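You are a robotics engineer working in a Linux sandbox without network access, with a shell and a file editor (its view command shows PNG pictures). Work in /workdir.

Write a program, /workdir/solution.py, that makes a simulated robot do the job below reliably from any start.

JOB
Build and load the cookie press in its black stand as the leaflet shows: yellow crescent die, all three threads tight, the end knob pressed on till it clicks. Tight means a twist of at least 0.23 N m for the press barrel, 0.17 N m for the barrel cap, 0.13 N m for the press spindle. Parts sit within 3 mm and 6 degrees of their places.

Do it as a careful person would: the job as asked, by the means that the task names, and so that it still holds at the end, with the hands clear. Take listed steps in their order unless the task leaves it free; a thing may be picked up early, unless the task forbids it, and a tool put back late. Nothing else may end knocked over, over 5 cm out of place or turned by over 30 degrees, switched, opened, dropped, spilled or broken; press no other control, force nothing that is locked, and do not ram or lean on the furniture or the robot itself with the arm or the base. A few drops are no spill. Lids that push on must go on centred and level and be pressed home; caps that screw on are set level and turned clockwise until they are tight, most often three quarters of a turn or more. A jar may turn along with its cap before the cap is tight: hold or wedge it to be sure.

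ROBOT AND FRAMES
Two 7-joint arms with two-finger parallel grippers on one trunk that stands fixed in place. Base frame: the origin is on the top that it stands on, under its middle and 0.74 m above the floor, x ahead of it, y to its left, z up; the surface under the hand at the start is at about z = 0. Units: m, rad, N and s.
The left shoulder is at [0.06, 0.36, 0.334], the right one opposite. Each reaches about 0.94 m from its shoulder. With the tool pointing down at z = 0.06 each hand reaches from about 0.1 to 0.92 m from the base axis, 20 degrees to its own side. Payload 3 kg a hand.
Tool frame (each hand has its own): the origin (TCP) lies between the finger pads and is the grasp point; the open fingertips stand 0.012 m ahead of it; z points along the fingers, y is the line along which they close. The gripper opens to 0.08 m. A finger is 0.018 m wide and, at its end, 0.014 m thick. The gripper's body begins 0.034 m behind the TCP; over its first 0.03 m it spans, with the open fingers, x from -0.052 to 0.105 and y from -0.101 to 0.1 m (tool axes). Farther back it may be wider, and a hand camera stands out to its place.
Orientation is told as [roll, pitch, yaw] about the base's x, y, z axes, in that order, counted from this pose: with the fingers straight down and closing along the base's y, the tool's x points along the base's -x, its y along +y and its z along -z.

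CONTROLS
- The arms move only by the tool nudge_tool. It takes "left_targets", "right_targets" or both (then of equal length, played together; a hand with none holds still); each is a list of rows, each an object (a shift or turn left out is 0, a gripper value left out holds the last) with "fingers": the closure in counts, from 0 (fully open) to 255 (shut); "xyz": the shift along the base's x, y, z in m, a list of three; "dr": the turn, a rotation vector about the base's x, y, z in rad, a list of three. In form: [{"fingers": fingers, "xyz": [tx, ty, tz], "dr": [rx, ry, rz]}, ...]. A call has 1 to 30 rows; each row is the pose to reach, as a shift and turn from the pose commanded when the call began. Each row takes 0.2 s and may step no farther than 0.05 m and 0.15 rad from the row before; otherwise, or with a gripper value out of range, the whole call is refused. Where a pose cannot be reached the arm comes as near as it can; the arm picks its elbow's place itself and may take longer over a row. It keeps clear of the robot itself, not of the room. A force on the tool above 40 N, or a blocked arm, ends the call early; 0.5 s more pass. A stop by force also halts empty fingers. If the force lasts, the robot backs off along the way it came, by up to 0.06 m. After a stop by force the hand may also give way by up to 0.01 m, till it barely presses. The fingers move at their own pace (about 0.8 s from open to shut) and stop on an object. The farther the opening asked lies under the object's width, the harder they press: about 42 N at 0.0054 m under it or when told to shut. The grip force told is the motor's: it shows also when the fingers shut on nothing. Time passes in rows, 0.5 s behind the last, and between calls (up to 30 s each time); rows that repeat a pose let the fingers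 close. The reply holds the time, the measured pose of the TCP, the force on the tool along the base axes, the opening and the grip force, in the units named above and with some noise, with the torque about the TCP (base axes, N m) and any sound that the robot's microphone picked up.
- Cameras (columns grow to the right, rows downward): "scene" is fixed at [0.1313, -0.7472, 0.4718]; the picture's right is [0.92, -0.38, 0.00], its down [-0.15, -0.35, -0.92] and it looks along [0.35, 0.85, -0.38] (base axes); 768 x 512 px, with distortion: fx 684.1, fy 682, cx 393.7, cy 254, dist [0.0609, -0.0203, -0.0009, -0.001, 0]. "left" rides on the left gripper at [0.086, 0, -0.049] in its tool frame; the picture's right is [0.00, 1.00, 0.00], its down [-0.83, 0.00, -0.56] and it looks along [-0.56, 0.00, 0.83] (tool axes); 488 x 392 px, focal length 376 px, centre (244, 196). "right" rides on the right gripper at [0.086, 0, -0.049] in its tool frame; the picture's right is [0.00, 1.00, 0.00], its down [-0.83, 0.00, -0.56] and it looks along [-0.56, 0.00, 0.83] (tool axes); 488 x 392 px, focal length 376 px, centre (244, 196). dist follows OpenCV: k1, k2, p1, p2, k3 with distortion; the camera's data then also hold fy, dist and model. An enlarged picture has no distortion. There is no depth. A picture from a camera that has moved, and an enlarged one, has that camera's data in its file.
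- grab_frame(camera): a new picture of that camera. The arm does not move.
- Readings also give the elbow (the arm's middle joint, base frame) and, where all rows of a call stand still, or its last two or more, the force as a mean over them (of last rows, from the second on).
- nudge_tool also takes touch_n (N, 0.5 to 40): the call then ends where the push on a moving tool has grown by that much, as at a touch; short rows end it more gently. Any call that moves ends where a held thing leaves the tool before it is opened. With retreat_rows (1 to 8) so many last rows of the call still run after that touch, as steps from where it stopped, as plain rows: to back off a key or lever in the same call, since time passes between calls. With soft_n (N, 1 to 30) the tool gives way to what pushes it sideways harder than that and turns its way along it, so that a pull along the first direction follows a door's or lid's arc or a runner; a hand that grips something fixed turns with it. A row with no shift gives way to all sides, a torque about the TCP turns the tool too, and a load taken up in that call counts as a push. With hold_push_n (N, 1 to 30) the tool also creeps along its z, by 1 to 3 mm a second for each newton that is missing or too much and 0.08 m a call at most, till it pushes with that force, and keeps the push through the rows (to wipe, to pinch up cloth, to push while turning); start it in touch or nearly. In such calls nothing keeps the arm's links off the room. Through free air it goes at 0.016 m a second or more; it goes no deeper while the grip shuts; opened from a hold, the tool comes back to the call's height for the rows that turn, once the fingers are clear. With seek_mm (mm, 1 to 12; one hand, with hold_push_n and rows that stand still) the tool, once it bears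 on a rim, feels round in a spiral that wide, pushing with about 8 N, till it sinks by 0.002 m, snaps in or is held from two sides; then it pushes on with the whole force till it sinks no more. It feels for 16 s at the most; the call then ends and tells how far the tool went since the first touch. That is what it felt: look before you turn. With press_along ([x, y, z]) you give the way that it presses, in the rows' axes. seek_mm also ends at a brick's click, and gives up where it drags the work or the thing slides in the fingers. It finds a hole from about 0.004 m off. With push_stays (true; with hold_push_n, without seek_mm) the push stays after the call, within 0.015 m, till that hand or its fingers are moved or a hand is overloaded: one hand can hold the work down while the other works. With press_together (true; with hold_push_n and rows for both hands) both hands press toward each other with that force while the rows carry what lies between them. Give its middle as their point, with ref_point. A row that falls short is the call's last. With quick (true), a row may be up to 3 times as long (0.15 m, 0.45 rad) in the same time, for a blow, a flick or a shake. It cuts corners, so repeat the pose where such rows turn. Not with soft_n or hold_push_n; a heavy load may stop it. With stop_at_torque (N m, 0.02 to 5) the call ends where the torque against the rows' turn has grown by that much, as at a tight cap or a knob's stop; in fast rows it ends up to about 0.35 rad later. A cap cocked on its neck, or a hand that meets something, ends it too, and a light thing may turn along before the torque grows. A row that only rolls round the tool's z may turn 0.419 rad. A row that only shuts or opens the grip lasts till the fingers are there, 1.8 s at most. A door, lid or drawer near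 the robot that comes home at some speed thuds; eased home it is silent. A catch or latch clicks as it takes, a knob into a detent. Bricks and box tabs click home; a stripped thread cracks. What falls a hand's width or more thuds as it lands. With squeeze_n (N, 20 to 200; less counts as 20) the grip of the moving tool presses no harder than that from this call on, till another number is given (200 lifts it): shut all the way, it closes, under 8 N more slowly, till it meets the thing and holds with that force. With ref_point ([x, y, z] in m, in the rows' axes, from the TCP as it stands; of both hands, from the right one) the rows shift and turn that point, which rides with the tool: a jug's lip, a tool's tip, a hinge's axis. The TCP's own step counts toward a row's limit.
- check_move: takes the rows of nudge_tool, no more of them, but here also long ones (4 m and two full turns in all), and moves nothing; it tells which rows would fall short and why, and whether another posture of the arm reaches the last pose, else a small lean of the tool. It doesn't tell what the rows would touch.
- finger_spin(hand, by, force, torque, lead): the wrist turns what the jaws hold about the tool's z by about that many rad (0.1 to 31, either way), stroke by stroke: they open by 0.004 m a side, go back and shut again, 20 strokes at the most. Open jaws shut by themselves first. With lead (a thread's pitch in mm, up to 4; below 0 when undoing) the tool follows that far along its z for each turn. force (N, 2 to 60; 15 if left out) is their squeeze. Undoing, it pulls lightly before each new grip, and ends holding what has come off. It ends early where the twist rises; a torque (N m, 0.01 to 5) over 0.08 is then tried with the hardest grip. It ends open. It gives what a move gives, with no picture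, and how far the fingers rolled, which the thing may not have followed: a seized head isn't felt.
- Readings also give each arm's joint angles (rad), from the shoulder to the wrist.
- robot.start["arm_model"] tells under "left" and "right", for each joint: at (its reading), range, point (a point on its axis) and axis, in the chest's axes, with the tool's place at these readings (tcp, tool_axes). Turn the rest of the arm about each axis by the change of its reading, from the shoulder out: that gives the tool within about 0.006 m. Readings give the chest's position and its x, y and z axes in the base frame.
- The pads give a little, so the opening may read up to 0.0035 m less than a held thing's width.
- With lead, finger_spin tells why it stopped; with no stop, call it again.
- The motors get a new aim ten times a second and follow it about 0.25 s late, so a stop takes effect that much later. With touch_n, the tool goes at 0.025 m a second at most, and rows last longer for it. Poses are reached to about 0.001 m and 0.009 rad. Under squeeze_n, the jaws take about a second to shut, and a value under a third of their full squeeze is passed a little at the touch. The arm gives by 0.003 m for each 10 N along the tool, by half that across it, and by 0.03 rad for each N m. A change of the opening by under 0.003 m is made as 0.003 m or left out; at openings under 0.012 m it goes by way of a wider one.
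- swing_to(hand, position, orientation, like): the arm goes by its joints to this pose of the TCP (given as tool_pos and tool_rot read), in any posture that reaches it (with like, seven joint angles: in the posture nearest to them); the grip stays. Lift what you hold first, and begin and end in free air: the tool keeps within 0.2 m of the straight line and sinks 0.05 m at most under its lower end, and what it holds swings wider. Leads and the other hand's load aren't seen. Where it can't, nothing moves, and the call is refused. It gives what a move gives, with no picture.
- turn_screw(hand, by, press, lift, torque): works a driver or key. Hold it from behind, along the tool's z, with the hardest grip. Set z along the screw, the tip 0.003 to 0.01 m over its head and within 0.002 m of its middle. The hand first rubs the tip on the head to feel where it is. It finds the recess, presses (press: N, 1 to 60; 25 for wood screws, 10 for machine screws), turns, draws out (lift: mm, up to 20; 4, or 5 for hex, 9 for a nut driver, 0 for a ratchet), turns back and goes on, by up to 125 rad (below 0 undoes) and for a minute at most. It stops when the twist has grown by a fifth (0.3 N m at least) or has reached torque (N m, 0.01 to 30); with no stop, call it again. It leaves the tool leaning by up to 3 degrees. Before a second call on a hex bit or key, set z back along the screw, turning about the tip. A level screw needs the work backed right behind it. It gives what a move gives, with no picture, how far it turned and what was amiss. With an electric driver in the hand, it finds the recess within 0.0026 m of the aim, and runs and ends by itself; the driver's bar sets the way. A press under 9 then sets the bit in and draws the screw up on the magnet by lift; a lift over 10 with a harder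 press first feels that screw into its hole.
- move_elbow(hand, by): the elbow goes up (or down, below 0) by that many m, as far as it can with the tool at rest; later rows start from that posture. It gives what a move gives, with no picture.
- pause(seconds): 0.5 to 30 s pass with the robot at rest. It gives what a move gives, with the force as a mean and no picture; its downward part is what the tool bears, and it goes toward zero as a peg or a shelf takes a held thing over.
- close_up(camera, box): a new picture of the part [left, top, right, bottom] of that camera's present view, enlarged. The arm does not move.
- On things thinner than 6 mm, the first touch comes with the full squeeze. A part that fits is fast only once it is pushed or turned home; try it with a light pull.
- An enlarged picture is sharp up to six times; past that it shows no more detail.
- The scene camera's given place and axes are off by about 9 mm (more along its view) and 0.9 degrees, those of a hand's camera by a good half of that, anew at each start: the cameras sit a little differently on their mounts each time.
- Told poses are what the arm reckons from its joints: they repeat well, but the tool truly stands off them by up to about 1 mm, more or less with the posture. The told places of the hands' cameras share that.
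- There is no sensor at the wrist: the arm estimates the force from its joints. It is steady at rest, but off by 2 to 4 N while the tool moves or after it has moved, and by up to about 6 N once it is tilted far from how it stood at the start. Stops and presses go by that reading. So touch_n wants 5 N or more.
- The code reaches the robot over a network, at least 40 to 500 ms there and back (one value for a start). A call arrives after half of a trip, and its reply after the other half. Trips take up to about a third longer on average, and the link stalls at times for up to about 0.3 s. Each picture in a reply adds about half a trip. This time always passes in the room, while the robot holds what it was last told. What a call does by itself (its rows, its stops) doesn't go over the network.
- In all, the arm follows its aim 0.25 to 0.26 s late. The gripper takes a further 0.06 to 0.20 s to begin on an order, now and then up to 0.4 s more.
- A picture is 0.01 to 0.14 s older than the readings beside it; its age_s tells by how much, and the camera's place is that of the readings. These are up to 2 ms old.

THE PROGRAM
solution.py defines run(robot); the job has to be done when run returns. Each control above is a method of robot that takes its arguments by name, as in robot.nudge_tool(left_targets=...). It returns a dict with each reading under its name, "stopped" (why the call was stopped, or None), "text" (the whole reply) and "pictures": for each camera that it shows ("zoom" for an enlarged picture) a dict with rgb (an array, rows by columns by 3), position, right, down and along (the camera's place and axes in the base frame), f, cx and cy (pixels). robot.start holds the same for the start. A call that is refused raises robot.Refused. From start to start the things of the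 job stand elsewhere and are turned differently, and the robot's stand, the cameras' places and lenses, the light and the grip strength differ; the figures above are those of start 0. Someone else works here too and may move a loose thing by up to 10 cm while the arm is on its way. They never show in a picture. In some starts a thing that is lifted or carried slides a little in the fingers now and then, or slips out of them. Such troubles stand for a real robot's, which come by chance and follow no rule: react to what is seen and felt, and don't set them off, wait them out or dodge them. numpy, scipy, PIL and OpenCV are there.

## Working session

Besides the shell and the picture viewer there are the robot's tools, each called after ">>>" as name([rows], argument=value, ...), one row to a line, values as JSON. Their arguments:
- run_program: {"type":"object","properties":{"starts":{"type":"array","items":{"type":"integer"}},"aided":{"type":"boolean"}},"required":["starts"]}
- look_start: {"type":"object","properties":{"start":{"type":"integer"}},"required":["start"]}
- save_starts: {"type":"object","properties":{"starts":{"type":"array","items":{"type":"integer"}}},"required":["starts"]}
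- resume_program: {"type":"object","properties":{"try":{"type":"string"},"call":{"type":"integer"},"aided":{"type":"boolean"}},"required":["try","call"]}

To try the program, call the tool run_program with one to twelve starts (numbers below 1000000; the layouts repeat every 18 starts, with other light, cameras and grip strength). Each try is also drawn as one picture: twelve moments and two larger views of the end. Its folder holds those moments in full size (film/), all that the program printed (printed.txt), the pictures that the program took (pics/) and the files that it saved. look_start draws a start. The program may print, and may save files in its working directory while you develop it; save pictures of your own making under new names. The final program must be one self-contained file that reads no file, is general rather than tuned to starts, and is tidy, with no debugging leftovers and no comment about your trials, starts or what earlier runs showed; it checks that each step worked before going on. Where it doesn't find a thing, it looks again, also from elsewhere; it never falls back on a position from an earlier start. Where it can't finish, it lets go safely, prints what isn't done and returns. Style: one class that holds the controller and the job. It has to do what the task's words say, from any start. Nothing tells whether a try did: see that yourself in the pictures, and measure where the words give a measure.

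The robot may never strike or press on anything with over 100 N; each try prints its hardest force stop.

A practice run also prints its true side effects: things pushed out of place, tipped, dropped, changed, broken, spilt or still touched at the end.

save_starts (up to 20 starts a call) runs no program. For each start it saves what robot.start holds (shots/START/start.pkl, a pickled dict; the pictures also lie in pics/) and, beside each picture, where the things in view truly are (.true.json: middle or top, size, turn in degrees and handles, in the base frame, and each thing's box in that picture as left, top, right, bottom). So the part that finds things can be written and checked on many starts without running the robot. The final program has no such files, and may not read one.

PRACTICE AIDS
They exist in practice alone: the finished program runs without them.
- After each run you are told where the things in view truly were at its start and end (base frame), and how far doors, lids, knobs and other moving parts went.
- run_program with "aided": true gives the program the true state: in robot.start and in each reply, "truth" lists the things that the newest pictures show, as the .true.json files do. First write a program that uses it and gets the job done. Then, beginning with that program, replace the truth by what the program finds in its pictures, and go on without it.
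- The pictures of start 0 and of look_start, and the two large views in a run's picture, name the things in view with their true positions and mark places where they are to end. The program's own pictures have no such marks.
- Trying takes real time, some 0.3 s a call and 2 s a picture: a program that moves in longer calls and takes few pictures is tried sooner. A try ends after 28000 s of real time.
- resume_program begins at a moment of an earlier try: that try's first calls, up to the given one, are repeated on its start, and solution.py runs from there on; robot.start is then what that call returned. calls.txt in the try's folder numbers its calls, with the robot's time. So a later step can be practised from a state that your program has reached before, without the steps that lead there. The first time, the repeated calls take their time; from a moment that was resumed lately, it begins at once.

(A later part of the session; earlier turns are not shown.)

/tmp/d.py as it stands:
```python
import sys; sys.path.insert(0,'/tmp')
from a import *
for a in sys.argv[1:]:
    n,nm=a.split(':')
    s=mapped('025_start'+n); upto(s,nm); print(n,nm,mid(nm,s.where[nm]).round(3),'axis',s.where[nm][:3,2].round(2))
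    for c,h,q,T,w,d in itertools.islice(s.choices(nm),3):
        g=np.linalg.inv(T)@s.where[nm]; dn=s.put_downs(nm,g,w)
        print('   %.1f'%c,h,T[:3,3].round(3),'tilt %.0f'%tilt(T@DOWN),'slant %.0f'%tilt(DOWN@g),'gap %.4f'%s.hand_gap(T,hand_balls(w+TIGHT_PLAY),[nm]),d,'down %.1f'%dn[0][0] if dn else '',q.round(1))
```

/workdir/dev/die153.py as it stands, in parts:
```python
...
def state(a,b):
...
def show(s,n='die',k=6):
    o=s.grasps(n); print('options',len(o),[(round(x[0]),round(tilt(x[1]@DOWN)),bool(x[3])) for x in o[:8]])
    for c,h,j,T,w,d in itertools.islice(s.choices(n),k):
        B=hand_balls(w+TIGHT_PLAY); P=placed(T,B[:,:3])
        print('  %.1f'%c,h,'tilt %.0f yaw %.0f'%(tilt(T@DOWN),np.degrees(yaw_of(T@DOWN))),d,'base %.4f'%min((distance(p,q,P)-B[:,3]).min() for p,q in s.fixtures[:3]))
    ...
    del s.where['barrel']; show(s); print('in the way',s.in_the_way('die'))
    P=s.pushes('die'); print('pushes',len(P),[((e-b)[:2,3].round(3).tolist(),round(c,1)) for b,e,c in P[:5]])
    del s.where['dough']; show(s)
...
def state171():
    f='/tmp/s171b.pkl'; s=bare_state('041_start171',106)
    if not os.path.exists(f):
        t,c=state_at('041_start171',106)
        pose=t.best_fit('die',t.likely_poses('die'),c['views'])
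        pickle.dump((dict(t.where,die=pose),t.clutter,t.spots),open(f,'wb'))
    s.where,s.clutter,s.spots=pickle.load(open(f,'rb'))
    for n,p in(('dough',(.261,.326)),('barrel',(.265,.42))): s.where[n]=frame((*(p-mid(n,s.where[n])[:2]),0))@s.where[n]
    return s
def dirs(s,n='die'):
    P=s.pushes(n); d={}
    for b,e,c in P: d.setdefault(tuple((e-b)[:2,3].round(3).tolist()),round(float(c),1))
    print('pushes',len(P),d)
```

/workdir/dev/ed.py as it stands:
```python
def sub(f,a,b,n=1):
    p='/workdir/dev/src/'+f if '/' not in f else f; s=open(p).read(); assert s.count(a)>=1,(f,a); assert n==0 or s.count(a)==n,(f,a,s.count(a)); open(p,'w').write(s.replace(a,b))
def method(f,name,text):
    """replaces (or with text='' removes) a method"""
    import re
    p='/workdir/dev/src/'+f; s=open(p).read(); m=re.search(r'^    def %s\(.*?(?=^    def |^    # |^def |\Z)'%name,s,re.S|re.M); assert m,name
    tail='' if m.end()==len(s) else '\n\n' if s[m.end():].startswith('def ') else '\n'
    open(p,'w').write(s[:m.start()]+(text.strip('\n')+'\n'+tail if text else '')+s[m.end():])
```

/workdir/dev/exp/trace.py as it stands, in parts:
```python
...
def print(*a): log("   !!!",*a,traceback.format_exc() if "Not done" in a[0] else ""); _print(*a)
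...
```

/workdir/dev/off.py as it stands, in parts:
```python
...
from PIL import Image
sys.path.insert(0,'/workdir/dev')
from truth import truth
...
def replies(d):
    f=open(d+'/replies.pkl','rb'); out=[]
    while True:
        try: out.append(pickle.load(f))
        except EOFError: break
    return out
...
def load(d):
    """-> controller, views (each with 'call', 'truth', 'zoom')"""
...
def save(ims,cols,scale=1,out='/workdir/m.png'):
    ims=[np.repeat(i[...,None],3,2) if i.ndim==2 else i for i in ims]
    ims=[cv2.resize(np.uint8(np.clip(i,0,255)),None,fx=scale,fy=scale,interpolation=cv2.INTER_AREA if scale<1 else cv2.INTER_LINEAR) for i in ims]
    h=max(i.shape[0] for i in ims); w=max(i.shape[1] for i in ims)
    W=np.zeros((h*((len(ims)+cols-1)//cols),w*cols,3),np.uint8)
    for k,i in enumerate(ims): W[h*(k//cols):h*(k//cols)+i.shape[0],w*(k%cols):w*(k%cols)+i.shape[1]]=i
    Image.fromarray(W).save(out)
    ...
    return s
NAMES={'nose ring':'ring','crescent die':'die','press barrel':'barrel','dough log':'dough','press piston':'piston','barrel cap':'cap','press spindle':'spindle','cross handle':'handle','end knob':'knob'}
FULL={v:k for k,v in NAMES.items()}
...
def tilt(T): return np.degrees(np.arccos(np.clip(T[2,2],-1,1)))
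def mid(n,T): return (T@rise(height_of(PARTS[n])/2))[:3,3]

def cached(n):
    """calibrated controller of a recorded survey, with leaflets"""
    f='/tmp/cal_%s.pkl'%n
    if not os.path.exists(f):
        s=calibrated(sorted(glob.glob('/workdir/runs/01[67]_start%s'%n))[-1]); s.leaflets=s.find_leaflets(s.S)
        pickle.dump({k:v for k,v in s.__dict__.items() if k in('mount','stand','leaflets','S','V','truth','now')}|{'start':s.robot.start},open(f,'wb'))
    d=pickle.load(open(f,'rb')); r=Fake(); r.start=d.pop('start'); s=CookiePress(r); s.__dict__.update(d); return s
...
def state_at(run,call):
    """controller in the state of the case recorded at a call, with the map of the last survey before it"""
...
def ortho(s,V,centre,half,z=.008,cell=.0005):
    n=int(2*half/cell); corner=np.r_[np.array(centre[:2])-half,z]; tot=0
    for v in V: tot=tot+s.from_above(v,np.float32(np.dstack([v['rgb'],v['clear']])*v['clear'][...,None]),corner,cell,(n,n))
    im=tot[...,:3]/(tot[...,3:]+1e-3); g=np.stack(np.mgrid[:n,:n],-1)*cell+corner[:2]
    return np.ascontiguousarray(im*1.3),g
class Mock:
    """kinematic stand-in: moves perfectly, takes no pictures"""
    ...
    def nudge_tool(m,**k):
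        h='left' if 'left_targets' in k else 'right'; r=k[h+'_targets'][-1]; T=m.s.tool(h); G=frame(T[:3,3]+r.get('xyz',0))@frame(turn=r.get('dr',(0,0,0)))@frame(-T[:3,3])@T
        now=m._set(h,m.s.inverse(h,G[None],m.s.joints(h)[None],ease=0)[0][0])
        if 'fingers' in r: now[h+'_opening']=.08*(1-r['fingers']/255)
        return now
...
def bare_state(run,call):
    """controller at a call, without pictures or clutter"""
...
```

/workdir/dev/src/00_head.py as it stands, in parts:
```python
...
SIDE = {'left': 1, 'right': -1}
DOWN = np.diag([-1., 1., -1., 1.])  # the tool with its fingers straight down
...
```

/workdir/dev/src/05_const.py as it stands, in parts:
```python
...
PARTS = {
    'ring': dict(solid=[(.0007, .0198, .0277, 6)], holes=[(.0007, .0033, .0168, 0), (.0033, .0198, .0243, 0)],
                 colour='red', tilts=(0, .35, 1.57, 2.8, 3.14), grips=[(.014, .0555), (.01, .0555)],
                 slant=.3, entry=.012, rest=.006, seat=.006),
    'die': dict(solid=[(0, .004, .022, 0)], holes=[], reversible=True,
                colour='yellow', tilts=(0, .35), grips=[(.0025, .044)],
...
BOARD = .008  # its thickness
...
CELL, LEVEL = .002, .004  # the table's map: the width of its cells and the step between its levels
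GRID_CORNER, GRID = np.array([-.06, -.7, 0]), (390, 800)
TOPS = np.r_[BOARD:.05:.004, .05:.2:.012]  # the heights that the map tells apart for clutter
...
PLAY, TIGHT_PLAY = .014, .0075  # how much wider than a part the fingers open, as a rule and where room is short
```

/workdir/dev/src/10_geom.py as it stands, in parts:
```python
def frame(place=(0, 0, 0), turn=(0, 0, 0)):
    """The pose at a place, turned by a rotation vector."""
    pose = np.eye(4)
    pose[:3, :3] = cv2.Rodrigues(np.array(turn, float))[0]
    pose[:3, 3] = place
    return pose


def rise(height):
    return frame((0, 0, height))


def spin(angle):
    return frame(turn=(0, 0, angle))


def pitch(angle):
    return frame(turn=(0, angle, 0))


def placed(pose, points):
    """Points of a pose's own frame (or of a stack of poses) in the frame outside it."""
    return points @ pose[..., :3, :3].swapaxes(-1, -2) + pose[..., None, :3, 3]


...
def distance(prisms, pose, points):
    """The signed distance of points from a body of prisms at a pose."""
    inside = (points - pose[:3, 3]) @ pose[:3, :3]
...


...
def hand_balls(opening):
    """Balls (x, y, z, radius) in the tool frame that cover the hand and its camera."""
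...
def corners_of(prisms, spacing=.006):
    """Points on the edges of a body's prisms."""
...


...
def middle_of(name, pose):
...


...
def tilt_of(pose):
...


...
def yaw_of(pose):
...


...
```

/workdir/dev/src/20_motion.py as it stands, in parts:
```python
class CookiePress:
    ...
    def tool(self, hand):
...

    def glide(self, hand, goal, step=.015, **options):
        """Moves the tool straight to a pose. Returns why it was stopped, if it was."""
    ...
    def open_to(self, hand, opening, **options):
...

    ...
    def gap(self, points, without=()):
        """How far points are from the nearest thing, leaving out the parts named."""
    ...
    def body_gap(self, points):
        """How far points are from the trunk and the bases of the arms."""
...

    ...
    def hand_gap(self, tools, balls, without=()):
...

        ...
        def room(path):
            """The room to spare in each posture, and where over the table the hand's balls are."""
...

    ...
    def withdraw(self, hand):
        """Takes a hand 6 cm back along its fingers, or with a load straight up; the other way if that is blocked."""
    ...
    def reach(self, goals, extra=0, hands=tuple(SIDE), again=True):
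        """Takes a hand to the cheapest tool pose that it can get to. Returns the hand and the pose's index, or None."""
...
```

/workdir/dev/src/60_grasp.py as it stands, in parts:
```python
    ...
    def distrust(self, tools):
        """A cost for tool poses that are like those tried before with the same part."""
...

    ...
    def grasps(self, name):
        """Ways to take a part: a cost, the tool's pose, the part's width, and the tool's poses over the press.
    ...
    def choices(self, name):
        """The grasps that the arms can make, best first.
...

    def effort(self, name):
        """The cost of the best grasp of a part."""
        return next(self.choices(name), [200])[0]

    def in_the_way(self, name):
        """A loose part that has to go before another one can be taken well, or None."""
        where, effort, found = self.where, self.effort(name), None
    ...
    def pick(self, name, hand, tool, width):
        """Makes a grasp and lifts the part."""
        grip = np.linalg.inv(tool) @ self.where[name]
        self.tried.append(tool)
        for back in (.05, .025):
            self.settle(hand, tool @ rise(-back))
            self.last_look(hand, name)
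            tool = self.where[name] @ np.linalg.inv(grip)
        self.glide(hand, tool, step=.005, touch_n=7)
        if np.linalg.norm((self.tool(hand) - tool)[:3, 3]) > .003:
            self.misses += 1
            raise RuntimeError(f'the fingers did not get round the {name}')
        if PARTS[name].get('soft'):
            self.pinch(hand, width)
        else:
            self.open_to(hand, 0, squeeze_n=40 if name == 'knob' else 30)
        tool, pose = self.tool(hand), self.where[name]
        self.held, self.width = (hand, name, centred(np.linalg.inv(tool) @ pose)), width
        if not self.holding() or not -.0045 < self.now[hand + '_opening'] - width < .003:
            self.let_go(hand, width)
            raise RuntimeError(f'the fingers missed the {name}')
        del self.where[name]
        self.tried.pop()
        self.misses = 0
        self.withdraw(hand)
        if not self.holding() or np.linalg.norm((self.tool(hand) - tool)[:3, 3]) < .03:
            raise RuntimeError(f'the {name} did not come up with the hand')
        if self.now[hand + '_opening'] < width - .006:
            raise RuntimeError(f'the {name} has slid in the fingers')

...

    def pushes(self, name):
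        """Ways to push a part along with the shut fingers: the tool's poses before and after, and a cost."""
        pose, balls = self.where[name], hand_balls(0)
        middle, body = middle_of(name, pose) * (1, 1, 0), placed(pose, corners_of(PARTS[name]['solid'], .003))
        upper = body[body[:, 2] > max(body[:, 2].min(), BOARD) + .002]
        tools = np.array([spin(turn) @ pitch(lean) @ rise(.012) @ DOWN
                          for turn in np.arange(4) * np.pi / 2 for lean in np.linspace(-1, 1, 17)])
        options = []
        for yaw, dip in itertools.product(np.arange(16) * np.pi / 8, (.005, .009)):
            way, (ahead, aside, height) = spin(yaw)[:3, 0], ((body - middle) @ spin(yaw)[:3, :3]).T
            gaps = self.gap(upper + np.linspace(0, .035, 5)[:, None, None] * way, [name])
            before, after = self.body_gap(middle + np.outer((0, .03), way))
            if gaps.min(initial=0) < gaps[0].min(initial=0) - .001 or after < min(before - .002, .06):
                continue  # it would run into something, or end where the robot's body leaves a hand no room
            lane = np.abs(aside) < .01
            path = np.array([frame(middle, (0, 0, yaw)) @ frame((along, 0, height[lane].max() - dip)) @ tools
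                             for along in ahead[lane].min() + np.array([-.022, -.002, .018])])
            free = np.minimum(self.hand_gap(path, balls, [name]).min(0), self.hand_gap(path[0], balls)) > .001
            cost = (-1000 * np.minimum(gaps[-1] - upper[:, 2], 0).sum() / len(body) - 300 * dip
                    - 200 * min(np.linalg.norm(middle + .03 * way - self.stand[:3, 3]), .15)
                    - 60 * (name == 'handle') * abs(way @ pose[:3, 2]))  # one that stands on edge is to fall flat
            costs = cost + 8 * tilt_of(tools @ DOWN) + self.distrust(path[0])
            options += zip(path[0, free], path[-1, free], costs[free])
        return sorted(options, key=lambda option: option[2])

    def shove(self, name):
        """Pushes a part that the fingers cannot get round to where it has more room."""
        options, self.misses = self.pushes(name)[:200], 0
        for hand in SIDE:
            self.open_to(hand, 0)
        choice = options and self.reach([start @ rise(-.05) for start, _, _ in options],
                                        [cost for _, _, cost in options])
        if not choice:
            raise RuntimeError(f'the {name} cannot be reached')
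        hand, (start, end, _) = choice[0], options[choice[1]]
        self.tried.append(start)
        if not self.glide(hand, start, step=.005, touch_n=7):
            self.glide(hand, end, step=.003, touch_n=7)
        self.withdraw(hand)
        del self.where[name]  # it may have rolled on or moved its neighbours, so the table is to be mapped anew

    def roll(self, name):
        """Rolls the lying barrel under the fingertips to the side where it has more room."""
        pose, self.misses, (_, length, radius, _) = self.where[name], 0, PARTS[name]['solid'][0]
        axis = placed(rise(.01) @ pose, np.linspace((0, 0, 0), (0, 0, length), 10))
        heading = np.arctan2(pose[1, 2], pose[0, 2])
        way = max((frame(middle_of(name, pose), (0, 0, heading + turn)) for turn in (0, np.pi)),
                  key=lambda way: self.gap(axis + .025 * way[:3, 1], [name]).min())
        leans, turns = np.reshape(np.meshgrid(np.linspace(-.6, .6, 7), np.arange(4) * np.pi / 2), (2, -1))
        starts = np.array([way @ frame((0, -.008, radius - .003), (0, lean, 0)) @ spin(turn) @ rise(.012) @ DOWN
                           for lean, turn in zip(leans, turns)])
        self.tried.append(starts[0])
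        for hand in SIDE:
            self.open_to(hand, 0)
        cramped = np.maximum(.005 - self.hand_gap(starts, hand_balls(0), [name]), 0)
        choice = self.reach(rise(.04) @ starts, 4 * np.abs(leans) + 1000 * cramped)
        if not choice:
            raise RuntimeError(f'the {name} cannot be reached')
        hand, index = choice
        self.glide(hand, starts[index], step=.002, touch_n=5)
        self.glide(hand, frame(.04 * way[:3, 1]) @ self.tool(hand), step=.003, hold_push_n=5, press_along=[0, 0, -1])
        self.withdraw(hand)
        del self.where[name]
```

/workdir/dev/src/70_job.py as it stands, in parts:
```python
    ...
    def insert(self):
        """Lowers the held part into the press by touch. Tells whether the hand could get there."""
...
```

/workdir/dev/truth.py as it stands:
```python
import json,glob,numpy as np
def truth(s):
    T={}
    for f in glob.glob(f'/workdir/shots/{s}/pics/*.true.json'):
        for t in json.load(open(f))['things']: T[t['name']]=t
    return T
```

```bash
cd /workdir && python - <<'E'
import sys; sys.path.insert(0,'/workdir/dev')
from off import *
for run,a,b in(('041_start171',74,84),('042_start171',78,88),('042_start153',0,0)):
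    R=replies('/workdir/runs/'+run); print(run)
    if not b:
        a=[i for i,(n,k,r) in enumerate(R) if k and 'squeeze_n' in k][0]-3; b=a+6
    for i in range(a,b):
        n,k,r=R[i]
        if isinstance(r,str): continue
        t={x['name']:x for x in r.get('truth',[])}
        print(i,n,r.get('clock'),r.get('right_tool_pos'),r.get('right_wrist_force'),r.get('right_opening'),r.get('right_grip_force'),[(m[:9],t[m].get('centre'),t[m].get('yaw')) for m in('nose ring','die board') if m in t],r.get('heard',''))
E
ls runs/042_start171/pics | sed -n 28,40p | tr '\n' ' '
```

```text
041_start171
74 nudge_tool 155.0 [0.3164, 0.2157, 0.0786] [1.2, 0.6, 2.1] 0.07 0.1 [('nose ring', [0.318, 0.217, 0.018], 77.0), ('die board', [0.246, 0.319, 0.008], -93.0)] 
75 nudge_tool 155.8 [0.3177, 0.2172, 0.0788] [0.7, 0.6, 0.9] 0.07 0.1 [('nose ring', [0.318, 0.217, 0.018], 77.0), ('die board', [0.246, 0.319, 0.008], -93.0)] 
76 close_up None None None None None [('nose ring', [0.318, 0.217, 0.018], 77.0), ('die board', [0.246, 0.319, 0.008], -93.0)] 
77 nudge_tool 157.8 [0.317, 0.2171, 0.0539] [0.8, 0.2, 1.4] 0.07 0.1 [('nose ring', [0.318, 0.217, 0.018], 77.0), ('die board', [0.246, 0.319, 0.008], -93.0)] 
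78 close_up None None None None None [('nose ring', [0.318, 0.217, 0.018], 77.0), ('die board', [0.246, 0.319, 0.008], -93.0)] 
79 nudge_tool 159.9 [0.3172, 0.2168, 0.028] [0.9, 1.2, 1.6] 0.07 0.0 [('nose ring', [0.318, 0.217, 0.018], 77.0), ('die board', [0.246, 0.319, 0.008], -93.0)] 
80 nudge_tool 161.7 [0.317, 0.2166, 0.0277] [1.3, 1.3, 1.1] 0.0557 26.7 [('nose ring', [0.319, 0.216, 0.021], 78.0), ('die board', [0.235, 0.359, 0.008], -84.0)] 
81 pause 162.9 [0.3171, 0.2166, 0.0277] [1.3, 1.3, 1.1] 0.0557 26.1 [('nose ring', [0.319, 0.216, 0.021], 78.0), ('die board', [0.235, 0.359, 0.008], -84.0)] 
82 nudge_tool 165.1 [0.3169, 0.2162, 0.0878] [0.7, 0.0, -1.2] 0.0557 26.5 [('nose ring', [0.319, 0.216, 0.081], 78.0), ('die board', [0.235, 0.359, 0.008], -84.0)] 
83 pause 166.2 [0.3168, 0.2165, 0.0878] [0.9, -0.3, -0.9] 0.0557 26.5 [('nose ring', [0.319, 0.216, 0.081], 78.0), ('die board', [0.235, 0.359, 0.008], -84.0)] 
042_start171
78 swing_to 170.3 [0.3167, 0.2164, 0.0884] [1.1, 1.1, 1.2] 0.07 0.2 [('nose ring', [0.318, 0.217, 0.018], 77.0), ('die board', [0.246, 0.319, 0.008], -93.0)] 
79 nudge_tool 171.4 [0.3174, 0.2174, 0.079] [1.6, 1.8, 2.0] 0.07 0.0 [('nose ring', [0.318, 0.217, 0.018], 77.0), ('die board', [0.246, 0.319, 0.008], -93.0)] 
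80 close_up None None None None None [('nose ring', [0.318, 0.217, 0.018], 77.0), ('die board', [0.246, 0.319, 0.008], -93.0)] 
81 nudge_tool 173.3 [0.3167, 0.217, 0.053] [0.4, 0.6, 1.4] 0.07 0.0 [('nose ring', [0.318, 0.217, 0.018], 77.0), ('die board', [0.246, 0.319, 0.008], -93.0)] 
82 close_up None None None None None [('nose ring', [0.318, 0.217, 0.018], 77.0), ('die board', [0.246, 0.319, 0.008], -93.0)] 
83 nudge_tool 175.2 [0.317, 0.2167, 0.0289] [0.9, 0.1, 0.8] 0.07 0.0 [('nose ring', [0.318, 0.217, 0.018], 77.0), ('die board', [0.246, 0.319, 0.008], -93.0)] 
84 nudge_tool 177.6 [0.3169, 0.2165, 0.0286] [1.8, 0.2, 0.3] 0.0559 29.1 [('nose ring', [0.319, 0.217, 0.021], 76.0), ('die board', [0.233, 0.35, 0.008], -87.0)] 
85 pause 178.7 [0.317, 0.2166, 0.0289] [1.8, 0.2, 0.3] 0.0559 28.7 [('nose ring', [0.319, 0.217, 0.021], 76.0), ('die board', [0.233, 0.35, 0.008], -87.0)] 
86 nudge_tool 181.0 [0.3169, 0.2166, 0.0893] [1.2, 1.0, 0.2] 0.0559 28.4 [('nose ring', [0.319, 0.216, 0.081], 76.0), ('die board', [0.233, 0.35, 0.008], -87.0)] 
87 pause 182.1 [0.3169, 0.2166, 0.0891] [1.2, 0.9, 0.2] 0.0559 29.5 [('nose ring', [0.319, 0.216, 0.081], 76.0), ('die board', [0.233, 0.35, 0.008], -87.0)] 
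042_start153
86 nudge_tool 173.6 [0.3179, 0.2168, 0.0538] [-0.8, 0.9, 2.2] 0.0698 0.0 [('nose ring', [0.318, 0.217, 0.018], 77.0), ('die board', [0.246, 0.319, 0.008], -93.0)] 
87 close_up None None None None None [('nose ring', [0.318, 0.217, 0.018], 77.0), ('die board', [0.246, 0.319, 0.008], -93.0)] 
88 nudge_tool 175.3 [0.318, 0.2173, 0.0299] [-0.6, 1.0, 1.3] 0.0698 0.0 [('nose ring', [0.318, 0.217, 0.018], 77.0), ('die board', [0.246, 0.319, 0.008], -93.0)] 
89 nudge_tool 177.1 [0.3179, 0.2173, 0.03] [-0.6, 1.2, 1.3] 0.0554 26.5 [('nose ring', [0.318, 0.217, 0.018], 77.0), ('die board', [0.246, 0.319, 0.008], -93.0)] 
90 pause 178.1 [0.3179, 0.2173, 0.03] [-0.6, 0.9, 1.3] 0.0554 26.3 [('nose ring', [0.318, 0.217, 0.018], 77.0), ('die board', [0.246, 0.319, 0.008], -93.0)] 
91 nudge_tool 180.3 [0.3173, 0.2168, 0.0894] [-1.1, 3.5, -1.1] 0.0554 27.4 [('nose ring', [0.317, 0.217, 0.078], 77.0), ('die board', [0.246, 0.319, 0.008], -93.0)] 
032_left.png 034_left.json 034_left.png 037_zoom.json 037_zoom.png 040_zoom.json 040_zoom.png 042_zoom.json 042_zoom.png 045_zoom.json 045_zoom.png 047_zoom.json 047_zoom.png 
```

```bash
cd /workdir && cat > /tmp/a.py <<'E'
import sys; sys.path.insert(0,'/workdir/dev')
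from die153 import *
s,c=state_at('042_start171',155)
print({n:(mid(n,p).round(3).tolist(),round(tilt(p))) for n,p in s.where.items()}, s.stand[:3,3])
print(s.where['die'][:3,2])
ims=[v['rgb'] for v in c['views']][:4]
im,g=ortho(s,s.S,(.24,.33),.16,cell=.00066)
cells=np.clip(np.int32((g-GRID_CORNER[:2])/CELL+.5),0,np.array(GRID)-1); h=(s.clutter[cells[...,0],cells[...,1]]<0).sum(-1)
im2=im.copy(); im2[h>1]=im2[h>1]*.4+np.array([[255,0,255]])*.6*np.clip(h[h>1,None]/5,0,1)
save(ims[:2]+[im,im2],2,1)
pickle.dump((s.where,s.clutter,s.spots),open('/tmp/s171c.pkl','wb'))
show(s); dirs(s)
for n in('dough','barrel'): del s.where[n]
show(s); dirs(s)
s.clutter[:]=.4
show(s); dirs(s)
E
python /tmp/a.py
```

```text
{'cap': ([0.344, -0.051, 0.022], 0), 'dough': ([0.257, 0.327, 0.033], 0), 'handle': ([0.222, -0.083, 0.015], 1), 'piston': ([0.22, -0.261, 0.027], 1), 'barrel': ([0.256, 0.421, 0.033], 93), 'spindle': ([0.283, -0.252, 0.062], 1), 'knob': ([0.268, -0.188, 0.015], 2), 'ring': ([0.279, 0.081, 0.016], 1), 'die': ([0.195, 0.328, 0.015], 15)} [0.2795 0.0804 0.    ]
[-0.0011 -0.2635  0.9646]
options 0 []
pushes 0 {}
options 0 []
pushes 0 {}
options 85 [(4, 22, True), (5, 33, True), (5, 25, True), (5, 31, True), (6, 28, True), (10, 33, True), (18, 22, False), (19, 33, False)]
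  5.6 right tilt 22 yaw -161 True base 0.0137
  6.4 right tilt 25 yaw -175 True base 0.0120
  8.4 right tilt 28 yaw 171 True base 0.0112
  8.8 right tilt 31 yaw 156 True base 0.0113
  9.5 right tilt 33 yaw 140 True base 0.0123
  15.2 right tilt 33 yaw 140 True base 0.0113
pushes 33 {(0.015, 0.037): -29.7, (0.0, -0.04): -29.7, (-0.015, -0.037): -29.7, (0.028, 0.028): -28.7, (0.015, -0.037): -26.5}
```

View /workdir/m.png

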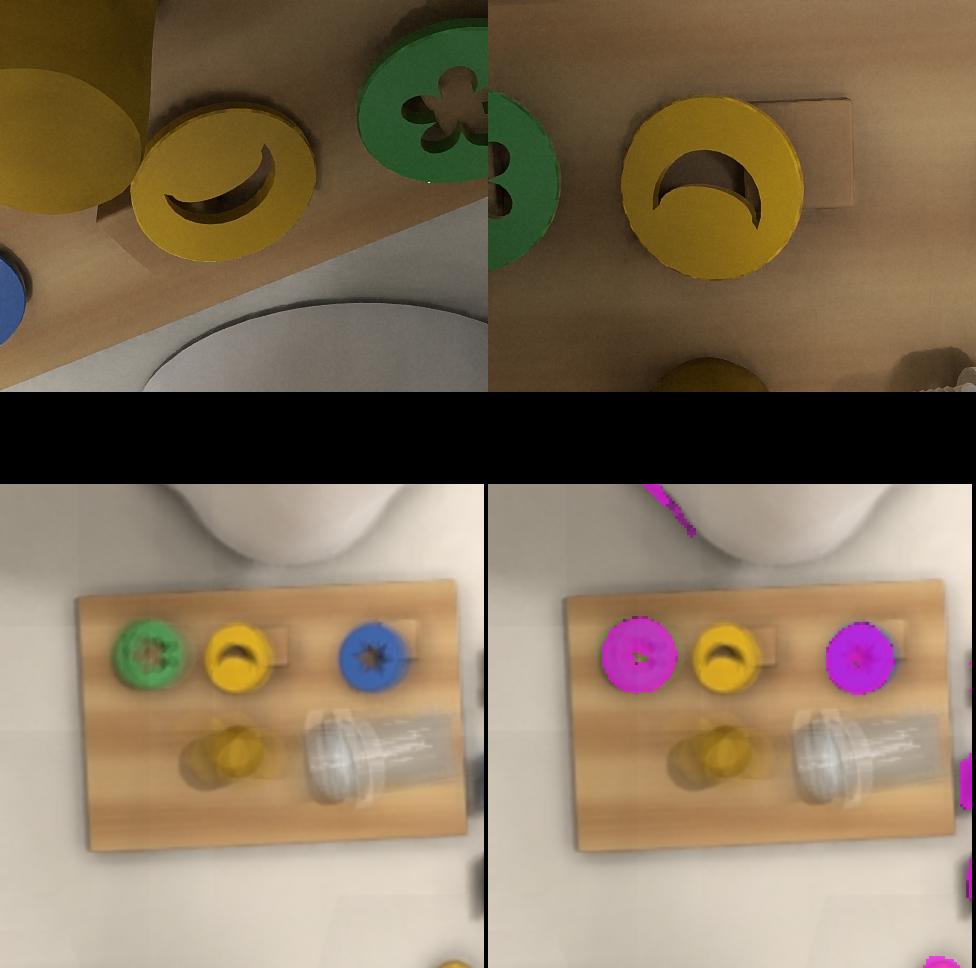

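```bash
cd /workdir && python - <<'E'
import sys; sys.path.insert(0,'/workdir/dev')
from off import *
tot=0; rings=0
for d in sorted(glob.glob('runs/0*/replies.pkl')):
    try: R=replies(os.path.dirname(d))
    except Exception as e: continue
    prev=None
    for i,(n,k,r) in enumerate(R):
        if isinstance(r,str): continue
        t={x['name']:x for x in r.get('truth',[]) if 'centre' in x}
        if k and 'squeeze_n' in k:
            tot+=1; h='left' if 'left_targets' in k else 'right'
            mv=[(m,np.round(np.subtract(t[m]['centre'],prev[m]['centre']),3).tolist()) for m in t if prev and m in prev and 'board' in m and np.linalg.norm(np.subtract(t[m]['centre'],prev[m]['centre']))>.006]
            if mv or r.get('stopped'): print(d.split('/')[1],i,r[h+'_tool_pos'],r[h+'_opening'],mv,(r.get('stopped') or '')[30:90])
        prev=t
print(tot)
E
```

```text
025_start6 525 [0.2943, -0.0451, 0.038] 0.0 [] the force on the tool passed its limit at 190 N (the reading
041_start171 80 [0.317, 0.2166, 0.0277] 0.0557 [('die board', [-0.011, 0.04, 0.0])] 
042_start171 84 [0.3169, 0.2165, 0.0286] 0.0559 [('die board', [-0.013, 0.031, 0.0])]  the force on the tool passed its limit at 40 N (the reading
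804
```

```bash
cd /workdir; awk '$1>=505 && $1<=535' runs/025_start6/log.txt | cut -c1-220 | head -14; grep -n "def centred" -A10 dev/src/10_geom.py; grep -n "def pitch" -A3 dev/src/10_geom.py;  grep -n "def finger_corners" -A8 dev/src/10_geom.py
```

```text
 516 1158 study barrel mid [ 0.3288 -0.0231  0.0269] t92.4 y-74.6 true [0.457, 0.329, 0.025] t93 y48.0 share 0.29 (3s)
 518 1169 approach left tool [0.3006 -0.0326 0.0315 t35.5 y6.7] grip [63.2 -0.0 43.5 | -49.6 0.0 -97.7] direct False 
 524 1176 glide left goal [0.3007 -0.0329 0.0315 t35.3 y7.5] at [0.3003 -0.0343 0.0331 t35.3 y7.5] touch F[0.3, -1.6, -0.5] 
 532 1192 study barrel mid [ 0.3284 -0.0227  0.0299] t93.3 y-127.3 true [0.457, 0.329, 0.025] t93 y48.0 share 0.29 (3s)
201:def centred(grip):
202-    """A part's pose in the tool once the fingers have closed on it: its axis lies midway between them."""
203-    axis = grip[:3, 2] * (1, 0, 1)
204-    grip = frame(turn=np.cross(grip[:3, 2], axis / np.linalg.norm(axis))) @ grip
205-    return frame((0, -grip[1, 3], 0)) @ grip
19:def pitch(angle):
20-    return frame(turn=(0, angle, 0))
21-
22-
56:def finger_corners(opening):
57-    """Points on the edges of the two fingers in the tool frame."""
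58-    return np.array([[(x, side * (opening / 2 + y), z) for x in (-.009, 0, .009)
59-                      for z, thick in ((.012, .014), (0, .016), (-.012, .022), (-.024, .027))
60-                      for y in (0, thick)] for side in (-1, 1)])
61-
62-
63-def hand_balls(opening):
64-    """Balls (x, y, z, radius) in the tool frame that cover the hand and its camera."""
```

```bash
cd /workdir && cat >> dev/die153.py <<'E'
def state171c():
    s=bare_state('042_start171',155); s.where,s.clutter,s.spots=pickle.load(open('/tmp/s171c.pkl','rb')); return s
E
cat > /tmp/c.py <<'E'
import sys; sys.path.insert(0,'/workdir/dev')
from die153 import *
s=state171c()
for n in('dough','barrel'): del s.where[n]
cl=s.clutter.copy(); s.clutter[:]=.4; O=[o for o in s.grasps('die') if o[3] and o[0]<60]; s.clutter=cl
for c,T,w,_ in O:
    B=hand_balls(w+TIGHT_PLAY); P=placed(T,B[:,:3]); g=s.gap(P,['die'])-B[:,3]; i=g.argmin()
    print('%.0f tilt %.0f yaw %.0f'%(c,tilt(T@DOWN),np.degrees(yaw_of(T@DOWN))),'gap %.4f'%g[i],P[i].round(4),'lowest %.4f'%P[:48,2].min())
x=np.int32((np.array([.195,.27])-GRID_CORNER[:2])/CELL+.5); print(TOPS[:8], s.clutter[x[0],x[1],:8])
print((s.clutter[x[0]-14:x[0]+15:2,x[1]:x[1]+20]<0).sum(-1))
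E
python /tmp/c.py
```

```text
4 tilt 22 yaw -161 gap -0.0088 [0.2062 0.2766 0.0261] lowest 0.0010
5 tilt 33 yaw 140 gap -0.0126 [0.1851 0.2656 0.0705] lowest 0.0018
5 tilt 25 yaw -175 gap -0.0100 [0.1897 0.2841 0.0164] lowest 0.0001
5 tilt 31 yaw 156 gap -0.0130 [0.1977 0.2615 0.043 ] lowest 0.0005
6 tilt 28 yaw 171 gap -0.0130 [0.2123 0.264  0.0437] lowest -0.0000
10 tilt 33 yaw 140 gap -0.0138 [0.1824 0.2639 0.0412] lowest -0.0003
30 tilt 22 yaw -161 gap -0.0093 [ 0.2118  0.2942 -0.0013] lowest -0.0013
36 tilt 31 yaw 156 gap -0.0142 [0.197  0.2626 0.0408] lowest -0.0016
47 tilt 25 yaw -175 gap -0.0102 [ 0.2017  0.2912 -0.0022] lowest -0.0022
49 tilt 28 yaw 171 gap -0.0135 [0.2115 0.2649 0.0415] lowest -0.0023
51 tilt 16 yaw -163 gap -0.0088 [0.1988 0.2839 0.0152] lowest 0.0024
59 tilt 34 yaw 124 gap -0.0090 [0.1897 0.2789 0.0477] lowest 0.0036
[0.008 0.012 0.016 0.02  0.024 0.028 0.032 0.036] [-0.048  0.002  0.002  0.002  0.002  0.002  0.002  0.002]
[[ 4  3  3  1  1  1  1  1  1  1  1  1  1  1  1  1  1  1  1  1]
 [ 7  7  7  7  7  5  4  1  1  1  1  1  1  1  1  1  1  1  1  1]
 [10 10 10 10 10 10 10  8  6  1  1  1  1  1  1  1  1  1  1  1]
 [10 11 10 10 10 10 10 10 10  8  6  1  1  1  1  1  1  1  1  1]
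 [12 12 12 11 10 10 10 10 10 10 10  6  1  1  1  1  1  1  1  1]
 [10 10 11 11 11 10 10 13 13 10 10 10  1  1  1  1  1  1  1  1]
 [ 1 10 10 10 10 13 12 13 12 12 10 10  5  1  1  1  1  1  1  1]
 [ 1  1  1  6 10  9 10 12 12 11 10 10  4  1  1  1  1  1  1  1]
 [10 10 10 10 10 10  9  9 10 10 10  7  1  1  1  1  1  1  1  1]
 [12 11 10 10 10 10 10 10 10 10  7  1  1  1  1  1  1  1  1  1]
 [12 12 10 10 10 10 10 10 10  6  1  1  1  1  1  1  1  1  1  1]
 [10 10 10 10 10 10 10  5  1  1  1  1  1  1  1  1  1  1  1  1]
 [ 9  9  8  8  6  1  1  1  1  1  1  1  1  1  1  1  1  1  1  1]
 [ 1  1  1  1  1  1  1  1  1  1  1  1  1  1  1  1  1  1  1  1]
 [ 1  1  1  1  1  1  1  1  1  1  1  1  1  1  1  1  1  1  1  1]]
```

```bash
cd /workdir && cp -r dev/src dev/old/src_042 && cat > /tmp/c.py <<'E'
import sys; sys.path.insert(0,'/workdir/dev')
from die153 import *
for st in (state171c,state171):
  for share in (0,.5,1):
    s=st(); p=s.where['die']; m=mid('die',p)
    s.where['die']=frame(m,share*np.cross(p[:3,2],(0,0,1)))@frame(-m)@p
    print('== share',share,round(tilt(s.where['die']))); show(s,k=2); print(s.in_the_way('die'))
    for n in('dough','barrel'): del s.where[n]
    show(s,k=4)
E
python /tmp/c.py
```

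```text
== share 0 15
options 0 []
None
options 0 []
== share 0.5 8
options 0 []
barrel
options 2 [(116, 27, False), (256, 27, False)]
  116.6 right tilt 27 yaw -147 False base 0.0032
  256.3 right tilt 27 yaw 33 False base -0.0034
== share 1 0
options 0 []
None
options 4 [(210, 20, True), (224, 20, False), (251, 20, True), (265, 20, False)]
  212.2 right tilt 20 yaw -150 True base -0.0024
  226.0 right tilt 20 yaw -150 False base -0.0024
  253.2 right tilt 20 yaw -150 True base -0.0032
  267.0 right tilt 20 yaw -150 False base -0.0032
== share 0 18
options 0 []
None
options 0 []
== share 0.5 9
options 0 []
dough
options 12 [(37, 27, True), (46, 20, True), (51, 27, False), (59, 20, False), (81, 27, True), (86, 29, False), (92, 36, False), (95, 27, False)]
  40.1 right tilt 27 yaw 141 True base 0.0081
  47.1 right tilt 20 yaw -159 True base 0.0088
  53.9 right tilt 27 yaw 141 False base 0.0081
  60.9 right tilt 20 yaw -159 False base 0.0088
== share 1 0
options 0 []
dough
options 16 [(5, 20, True), (13, 20, True), (18, 20, False), (26, 20, False), (49, 20, True), (63, 20, False), (67, 20, True), (80, 20, False)]
  6.2 right tilt 20 yaw 139 True base 0.0053
  14.3 right tilt 20 yaw 139 True base 0.0046
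  20.0 right tilt 20 yaw 139 False base 0.0053
  28.1 right tilt 20 yaw 139 False base 0.0046
```

```bash
cd /workdir && grep -n "def corners_of" -A12 dev/src/10_geom.py; cat > /tmp/e.py <<'E'
import sys; sys.path.insert(0,'/workdir/dev')
from ed import *
method('60_grasp.py','pushes','''
    def pushes(self, name):
        """Ways to move a part along with the shut fingers.

        Each is a cost, the tool's poses before and after, and whether the fingers are on top of it instead of behind.
        """
        pose, balls = self.where[name], hand_balls(0)
        middle, body = middle_of(name, pose) * (1, 1, 0), placed(pose, corners_of(PARTS[name]['solid'], .003))
        upper = body[body[:, 2] > max(body[:, 2].min(), BOARD) + .002]
        plumb = middle + np.outer(np.arange(0, .15, .001), (0, 0, 1))
        top = plumb[distance(PARTS[name]['solid'], pose, plumb) < .001, 2].max()
        tools = np.array([spin(turn) @ pitch(lean) @ rise(.012) @ DOWN
                          for turn in np.arange(4) * np.pi / 2 for lean in np.linspace(-1, 1, 17)])
        options = []
        for yaw in np.arange(16) * np.pi / 8:
            way, (ahead, aside, height) = spin(yaw)[:3, 0], ((body - middle) @ spin(yaw)[:3, :3]).T
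            gaps = self.gap(upper + np.linspace(0, .035, 5)[:, None, None] * way, [name])
            before, after = self.body_gap(middle + np.outer((0, .03), way))
            if gaps.min(initial=0) < gaps[0].min(initial=0) - .001 or after < min(before - .002, .06):
                continue  # it would run into something, or end where the robot's body leaves a hand no room
            cost = (-1000 * np.minimum(gaps[-1] - upper[:, 2], 0).sum() / len(body) - 300 * min(after, .08)
                    - 200 * min(np.linalg.norm(middle + .03 * way - self.stand[:3, 3]), .15)
                    - 60 * (name == 'handle') * abs(way @ pose[:3, 2]))  # one that stands on edge is to fall flat
            lane = np.abs(aside) < .01
            strokes = [(-300 * dip, ahead[lane].min() + np.array([-.022, -.002, .018]), height[lane].max() - dip, False)
                       for dip in (.005, .009)]
            if not PARTS[name].get('soft'):
                strokes.append((20, (0, .015, .03), top - .005, True))
            for extra, alongs, level, on_top in strokes:
                path = np.array([frame(middle, (0, 0, yaw)) @ frame((along, 0, level)) @ tools for along in alongs])
                free = self.hand_gap(path, balls, [name]).min(0) > .001
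                free &= on_top or self.hand_gap(path[0], balls) > .001
                costs = cost + extra + 8 * tilt_of(tools @ DOWN) + self.distrust(path[0])
                options += zip(costs[free], path[0, free], path[-1, free], itertools.repeat(on_top))
        return sorted(options, key=lambda option: option[0])
''')
method('60_grasp.py','shove','''
    def shove(self, name):
        """Pushes or draws a part that the fingers cannot get round to where it has more room."""
        options, self.misses = self.pushes(name)[:200], 0
        for hand in SIDE:
            self.open_to(hand, 0)
        choice = options and self.reach([option[1] @ rise(-.05) for option in options],
                                        [option[0] for option in options])
        if not choice:
            self.fresh_map = False
            raise RuntimeError(f'the {name} cannot be reached')
        hand, (_, start, end, on_top) = choice[0], options[choice[1]]
        self.tried.append(start)
        if not self.glide(hand, start, step=.002, touch_n=6):
            self.glide(hand, end, step=.003, touch_n=7)
        elif on_top:
            self.draw(hand, (end - start)[:3, 3])
        self.withdraw(hand)
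        del self.where[name]  # it may have rolled on or moved its neighbours, so the table is to be mapped anew

    def draw(self, hand, shift):
        """Moves the fingertips level while they bear lightly on what is under them."""
        self.glide(hand, frame(shift) @ self.tool(hand), step=.003, hold_push_n=5, press_along=[0, 0, -1])
''')
sub('60_grasp.py','''        self.glide(hand, frame(.04 * way[:3, 1]) @ self.tool(hand), step=.003, hold_push_n=5, press_along=[0, 0, -1])
''','''        self.draw(hand, .04 * way[:3, 1])
''')
sub('/workdir/dev/die153.py','for b,e,c in P:','for c,b,e,_ in P:'); sub('/workdir/dev/die153.py','for b,e,c in P[','for c,b,e,_ in P[',0)
E
python /tmp/e.py; cat > /tmp/c.py <<'E'
import sys; sys.path.insert(0,'/workdir/dev')
from die153 import *
def s153():
    s=state(275,300); s.where['die']=frame((.18,.298,.0157)); return s
for st in (state171c,state171,s153):
    s=st(); dirs(s); P=s.pushes('die')[:200]
    if P:
        m=Mock(s); ch=s.reach([o[1]@rise(-.05) for o in P],[o[0] for o in P]); o=P[ch[1]]
        print(ch,o[1][:3,3],(o[2]-o[1])[:3,3],o[3],'tilt',tilt(o[1]@DOWN),'body',(s.body_gap(placed(o[1],hand_balls(0)[:,:3]))-hand_balls(0)[:,3]).min())
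E
python /tmp/c.py
```

```text
127:def corners_of(prisms, spacing=.006):
128-    """Points on the edges of a body's prisms."""
129-    return np.concatenate([prism_edges(prism, np.array([1., 0, 0]), spacing)[0] for prism in prisms])
130-
131-
132-def depth_in(shape, points):
133-    """The signed distance of points from a shape with its holes, in the shape's frame."""
134-    return np.max([distance(shape['solid'], np.eye(4), points)]
135-                  + [-prism_distance(hole, points) for hole in shape['holes']], axis=0)
136-
137-
138-@functools.cache
139-def templates(name):
pushes 0 {}
pushes 0 {}
pushes 0 {}
```

```bash
cd /workdir && cat > /tmp/d.py <<'E'
import sys; sys.path.insert(0,'/workdir/dev')
from die153 import *
def s153():
    s=state(275,300); s.where['die']=frame((.18,.298,.0157)); return s
for st in (state171c,state171,s153):
    s=st(); name='die'; pose=s.where[name]; balls=hand_balls(0)
    middle, body = middle_of(name, pose) * (1, 1, 0), placed(pose, corners_of(PARTS[name]['solid'], .003))
    upper = body[body[:, 2] > max(body[:, 2].min(), BOARD) + .002]
    plumb = middle + np.outer(np.arange(0, .15, .001), (0, 0, 1))
    top = plumb[distance(PARTS[name]['solid'], pose, plumb) < .001, 2].max()
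    tools = np.array([spin(turn) @ pitch(lean) @ rise(.012) @ DOWN for turn in np.arange(4) * np.pi / 2 for lean in np.linspace(-1, 1, 17)])
    print('top',top)
    for yaw in np.arange(-4,5) * np.pi / 8:
        way=spin(yaw)[:3,0]; gaps = s.gap(upper + np.linspace(0, .035, 5)[:, None, None] * way, [name])
        out=[]
        for lv in (top-.005,top+.003):
            path = np.array([frame(middle, (0, 0, yaw)) @ frame((along, 0, lv)) @ tools for along in (0,.015,.03)])
            out.append(s.hand_gap(path,balls,[name]).min(0).max())
        print(round(np.degrees(yaw)),gaps.min(1),np.array(out))
E
python /tmp/d.py
```

```text
top 0.018000000000000002
-90 [ 0.0021  0.0021 -0.0072 -0.0108 -0.0113] [-0.01   -0.0084]
-68 [ 0.0021  0.0021 -0.0044 -0.01   -0.01  ] [-0.0072 -0.0056]
-45 [ 0.0021  0.0021  0.002  -0.0028 -0.0044] [-0.0072 -0.002 ]
-22 [ 0.0021  0.0021  0.0021 -0.0008 -0.0075] [-0.0076 -0.0046]
0 [ 0.0021  0.0021  0.0021 -0.0038 -0.0101] [-0.0086 -0.0031]
22 [ 0.0021  0.0021  0.0021 -0.0003 -0.0065] [-0.0075 -0.005 ]
45 [0.0021 0.0021 0.0021 0.0021 0.0021] [-0.0077 -0.0029]
68 [0.0021 0.0021 0.0021 0.0021 0.0021] [-0.0088 -0.0027]
90 [0.0021 0.0021 0.0021 0.0021 0.0021] [-0.0054  0.0011]
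top 0.019
-90 [0.0022 0.0022 0.0022 0.0022 0.0022] [-0.0058  0.0005]
-68 [0.0022 0.0022 0.0022 0.0022 0.0022] [-0.0089 -0.0064]
-45 [0.0022 0.0022 0.0022 0.0022 0.0022] [-0.0065 -0.0034]
-22 [ 0.0022  0.0022  0.0022  0.002  -0.006 ] [-0.0068 -0.0028]
0 [ 0.0022  0.0022  0.0022  0.0015 -0.0067] [-0.0062 -0.0019]
22 [0.0022 0.0022 0.0022 0.0022 0.0022] [-0.0089 -0.0064]
45 [0.0022 0.0022 0.0022 0.0022 0.002 ] [-0.0069 -0.0001]
68 [ 0.0022  0.0022  0.0022 -0.002  -0.0072] [-0.0081 -0.0038]
90 [ 0.0022  0.0022  0.0022 -0.002  -0.008 ] [-0.0073 -0.006 ]
top 0.02
-90 [0.0117 0.0117 0.0117 0.01   0.002 ] [-0.013  -0.0073]
-68 [0.0117 0.0117 0.0117 0.0117 0.004 ] [-0.0098 -0.0063]
-45 [0.0117 0.0117 0.0117 0.0103 0.0062] [-0.0131 -0.009 ]
-22 [ 0.0117  0.0117  0.0115  0.0035 -0.0042] [-0.0113 -0.0068]
0 [ 0.0117  0.0117  0.0107  0.0022 -0.0065] [-0.013  -0.0073]
22 [0.0117 0.0117 0.0117 0.0069 0.0013] [-0.01   -0.0063]
45 [0.0117 0.0117 0.0117 0.0117 0.0117] [-0.0058 -0.0014]
68 [0.0117 0.0117 0.0117 0.0117 0.01  ] [-0.0103 -0.0073]
90 [0.0117 0.0117 0.009  0.0062 0.004 ] [-0.013  -0.0079]
```

```bash
cd /workdir && cat > /tmp/e.py <<'E'
import sys; sys.path.insert(0,'/workdir/dev')
from ed import *
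method('60_grasp.py','effort','''
    def effort(self, name):
        """The cost of the best grasp of a part. Without one, it still counts whether the part can be pushed."""
        choice = next(self.choices(name), None)
        return choice[0] if choice else 200 if self.pushes(name) else 250
''')
sub('60_grasp.py','''        plumb = middle + np.outer(np.arange(0, .15, .001), (0, 0, 1))
''','''        plumb = middle_of(name, pose) + np.outer(np.arange(0, .06, .001), (0, 0, 1))
''')
E
python /tmp/e.py; cat > /tmp/c.py <<'E'
import sys; sys.path.insert(0,'/workdir/dev')
from die153 import *
def s153():
    s=state(275,300); s.where['die']=frame((.18,.298,.0157)); return s
for st in (state171c,state171,s153):
    s=st(); t0=time.time()
    while (o:=s.in_the_way('die')): print('remove',o,'effort',s.effort(o),'%.0fs'%(time.time()-t0)); del s.where[o]
    print('effort',s.effort('die'))
    dirs(s); P=s.pushes('die')[:200]
    if P:
        m=Mock(s); [s.open_to(h,0) for h in SIDE]; ch=s.reach([o[1]@rise(-.05) for o in P],[o[0] for o in P]); o=P[ch[1]]
        print(ch,o[1][:3,3],(o[2]-o[1])[:3,3],o[3],'tilt',tilt(o[1]@DOWN),'body',(s.body_gap(placed(o[1],hand_balls(0)[:,:3]))-hand_balls(0)[:,3]).min())
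E
python /tmp/c.py
```

```text
effort 250
pushes 0 {}
remove barrel effort 38.839334295318444 7s
remove dough effort 1.6113097475777833 11s
effort 200
pushes 1 {(0.021, 0.021): -15.9}
('right', np.int64(0)) [0.1988 0.3342 0.0257] [0.0212 0.0212 0.    ] True tilt 21.48591731740587 body 0.00805195035972036
remove dough effort 1.5680672578192623 4s
effort 72.28373108986833
pushes 0 {}
```

```bash
cd /workdir && sed -i "s/s=st(); name='die';/s=st(); [s.where.pop(n) for n in('dough','barrel')]; name='die';/" /tmp/d.py && python /tmp/d.py | awk '{print $1,$(NF-2),$(NF-1),$NF}' | tr '\n' ';'
```

```text
top top 0.018000000000000002 top 0.018000000000000002;-90 -0.0113] [-0.01 -0.0084];-68 ] [-0.0072 -0.0056];-45 -0.0044] [-0.005 -0.002];-22 0.0021] [-0.0042 0.0029];0 [-0.0011 0.006 ];22 0.0021] [-0.0075 -0.0031];45 0.0021] [-0.0077 -0.0029];68 0.0021] [-0.0048 0.0024];90 [-0.0011 0.006 ];top top 0.019 top 0.019;-90 0.0022] [-0.001 0.0025];-68 0.0022] [-0.0009 0.0061];-45 0.0022] [-0.0065 -0.0011];-22 0.0022] [-0.0043 -0.0028];0 0.0022] [-0.001 0.0034];22 0.0022] [-0.0009 0.0061];45 ] [0.0027 0.0081];68 -0.0072] [-0.0081 -0.0038];90 [-0.0056 -0.003 ];top top 0.02 top 0.02;-90 ] [-0.0066 -0.0026];-68 ] [-0.0098 -0.0063];-45 [-0.0131 -0.009 ];-22 0.0117] [-0.0113 -0.0068];0 [-0.0046 -0.002 ];22 0.0117] [-0.0082 -0.0054];45 0.0117] [-0.0008 0.0033];68 ] [-0.0103 -0.0073];90 ] [-0.007 -0.0026];
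```

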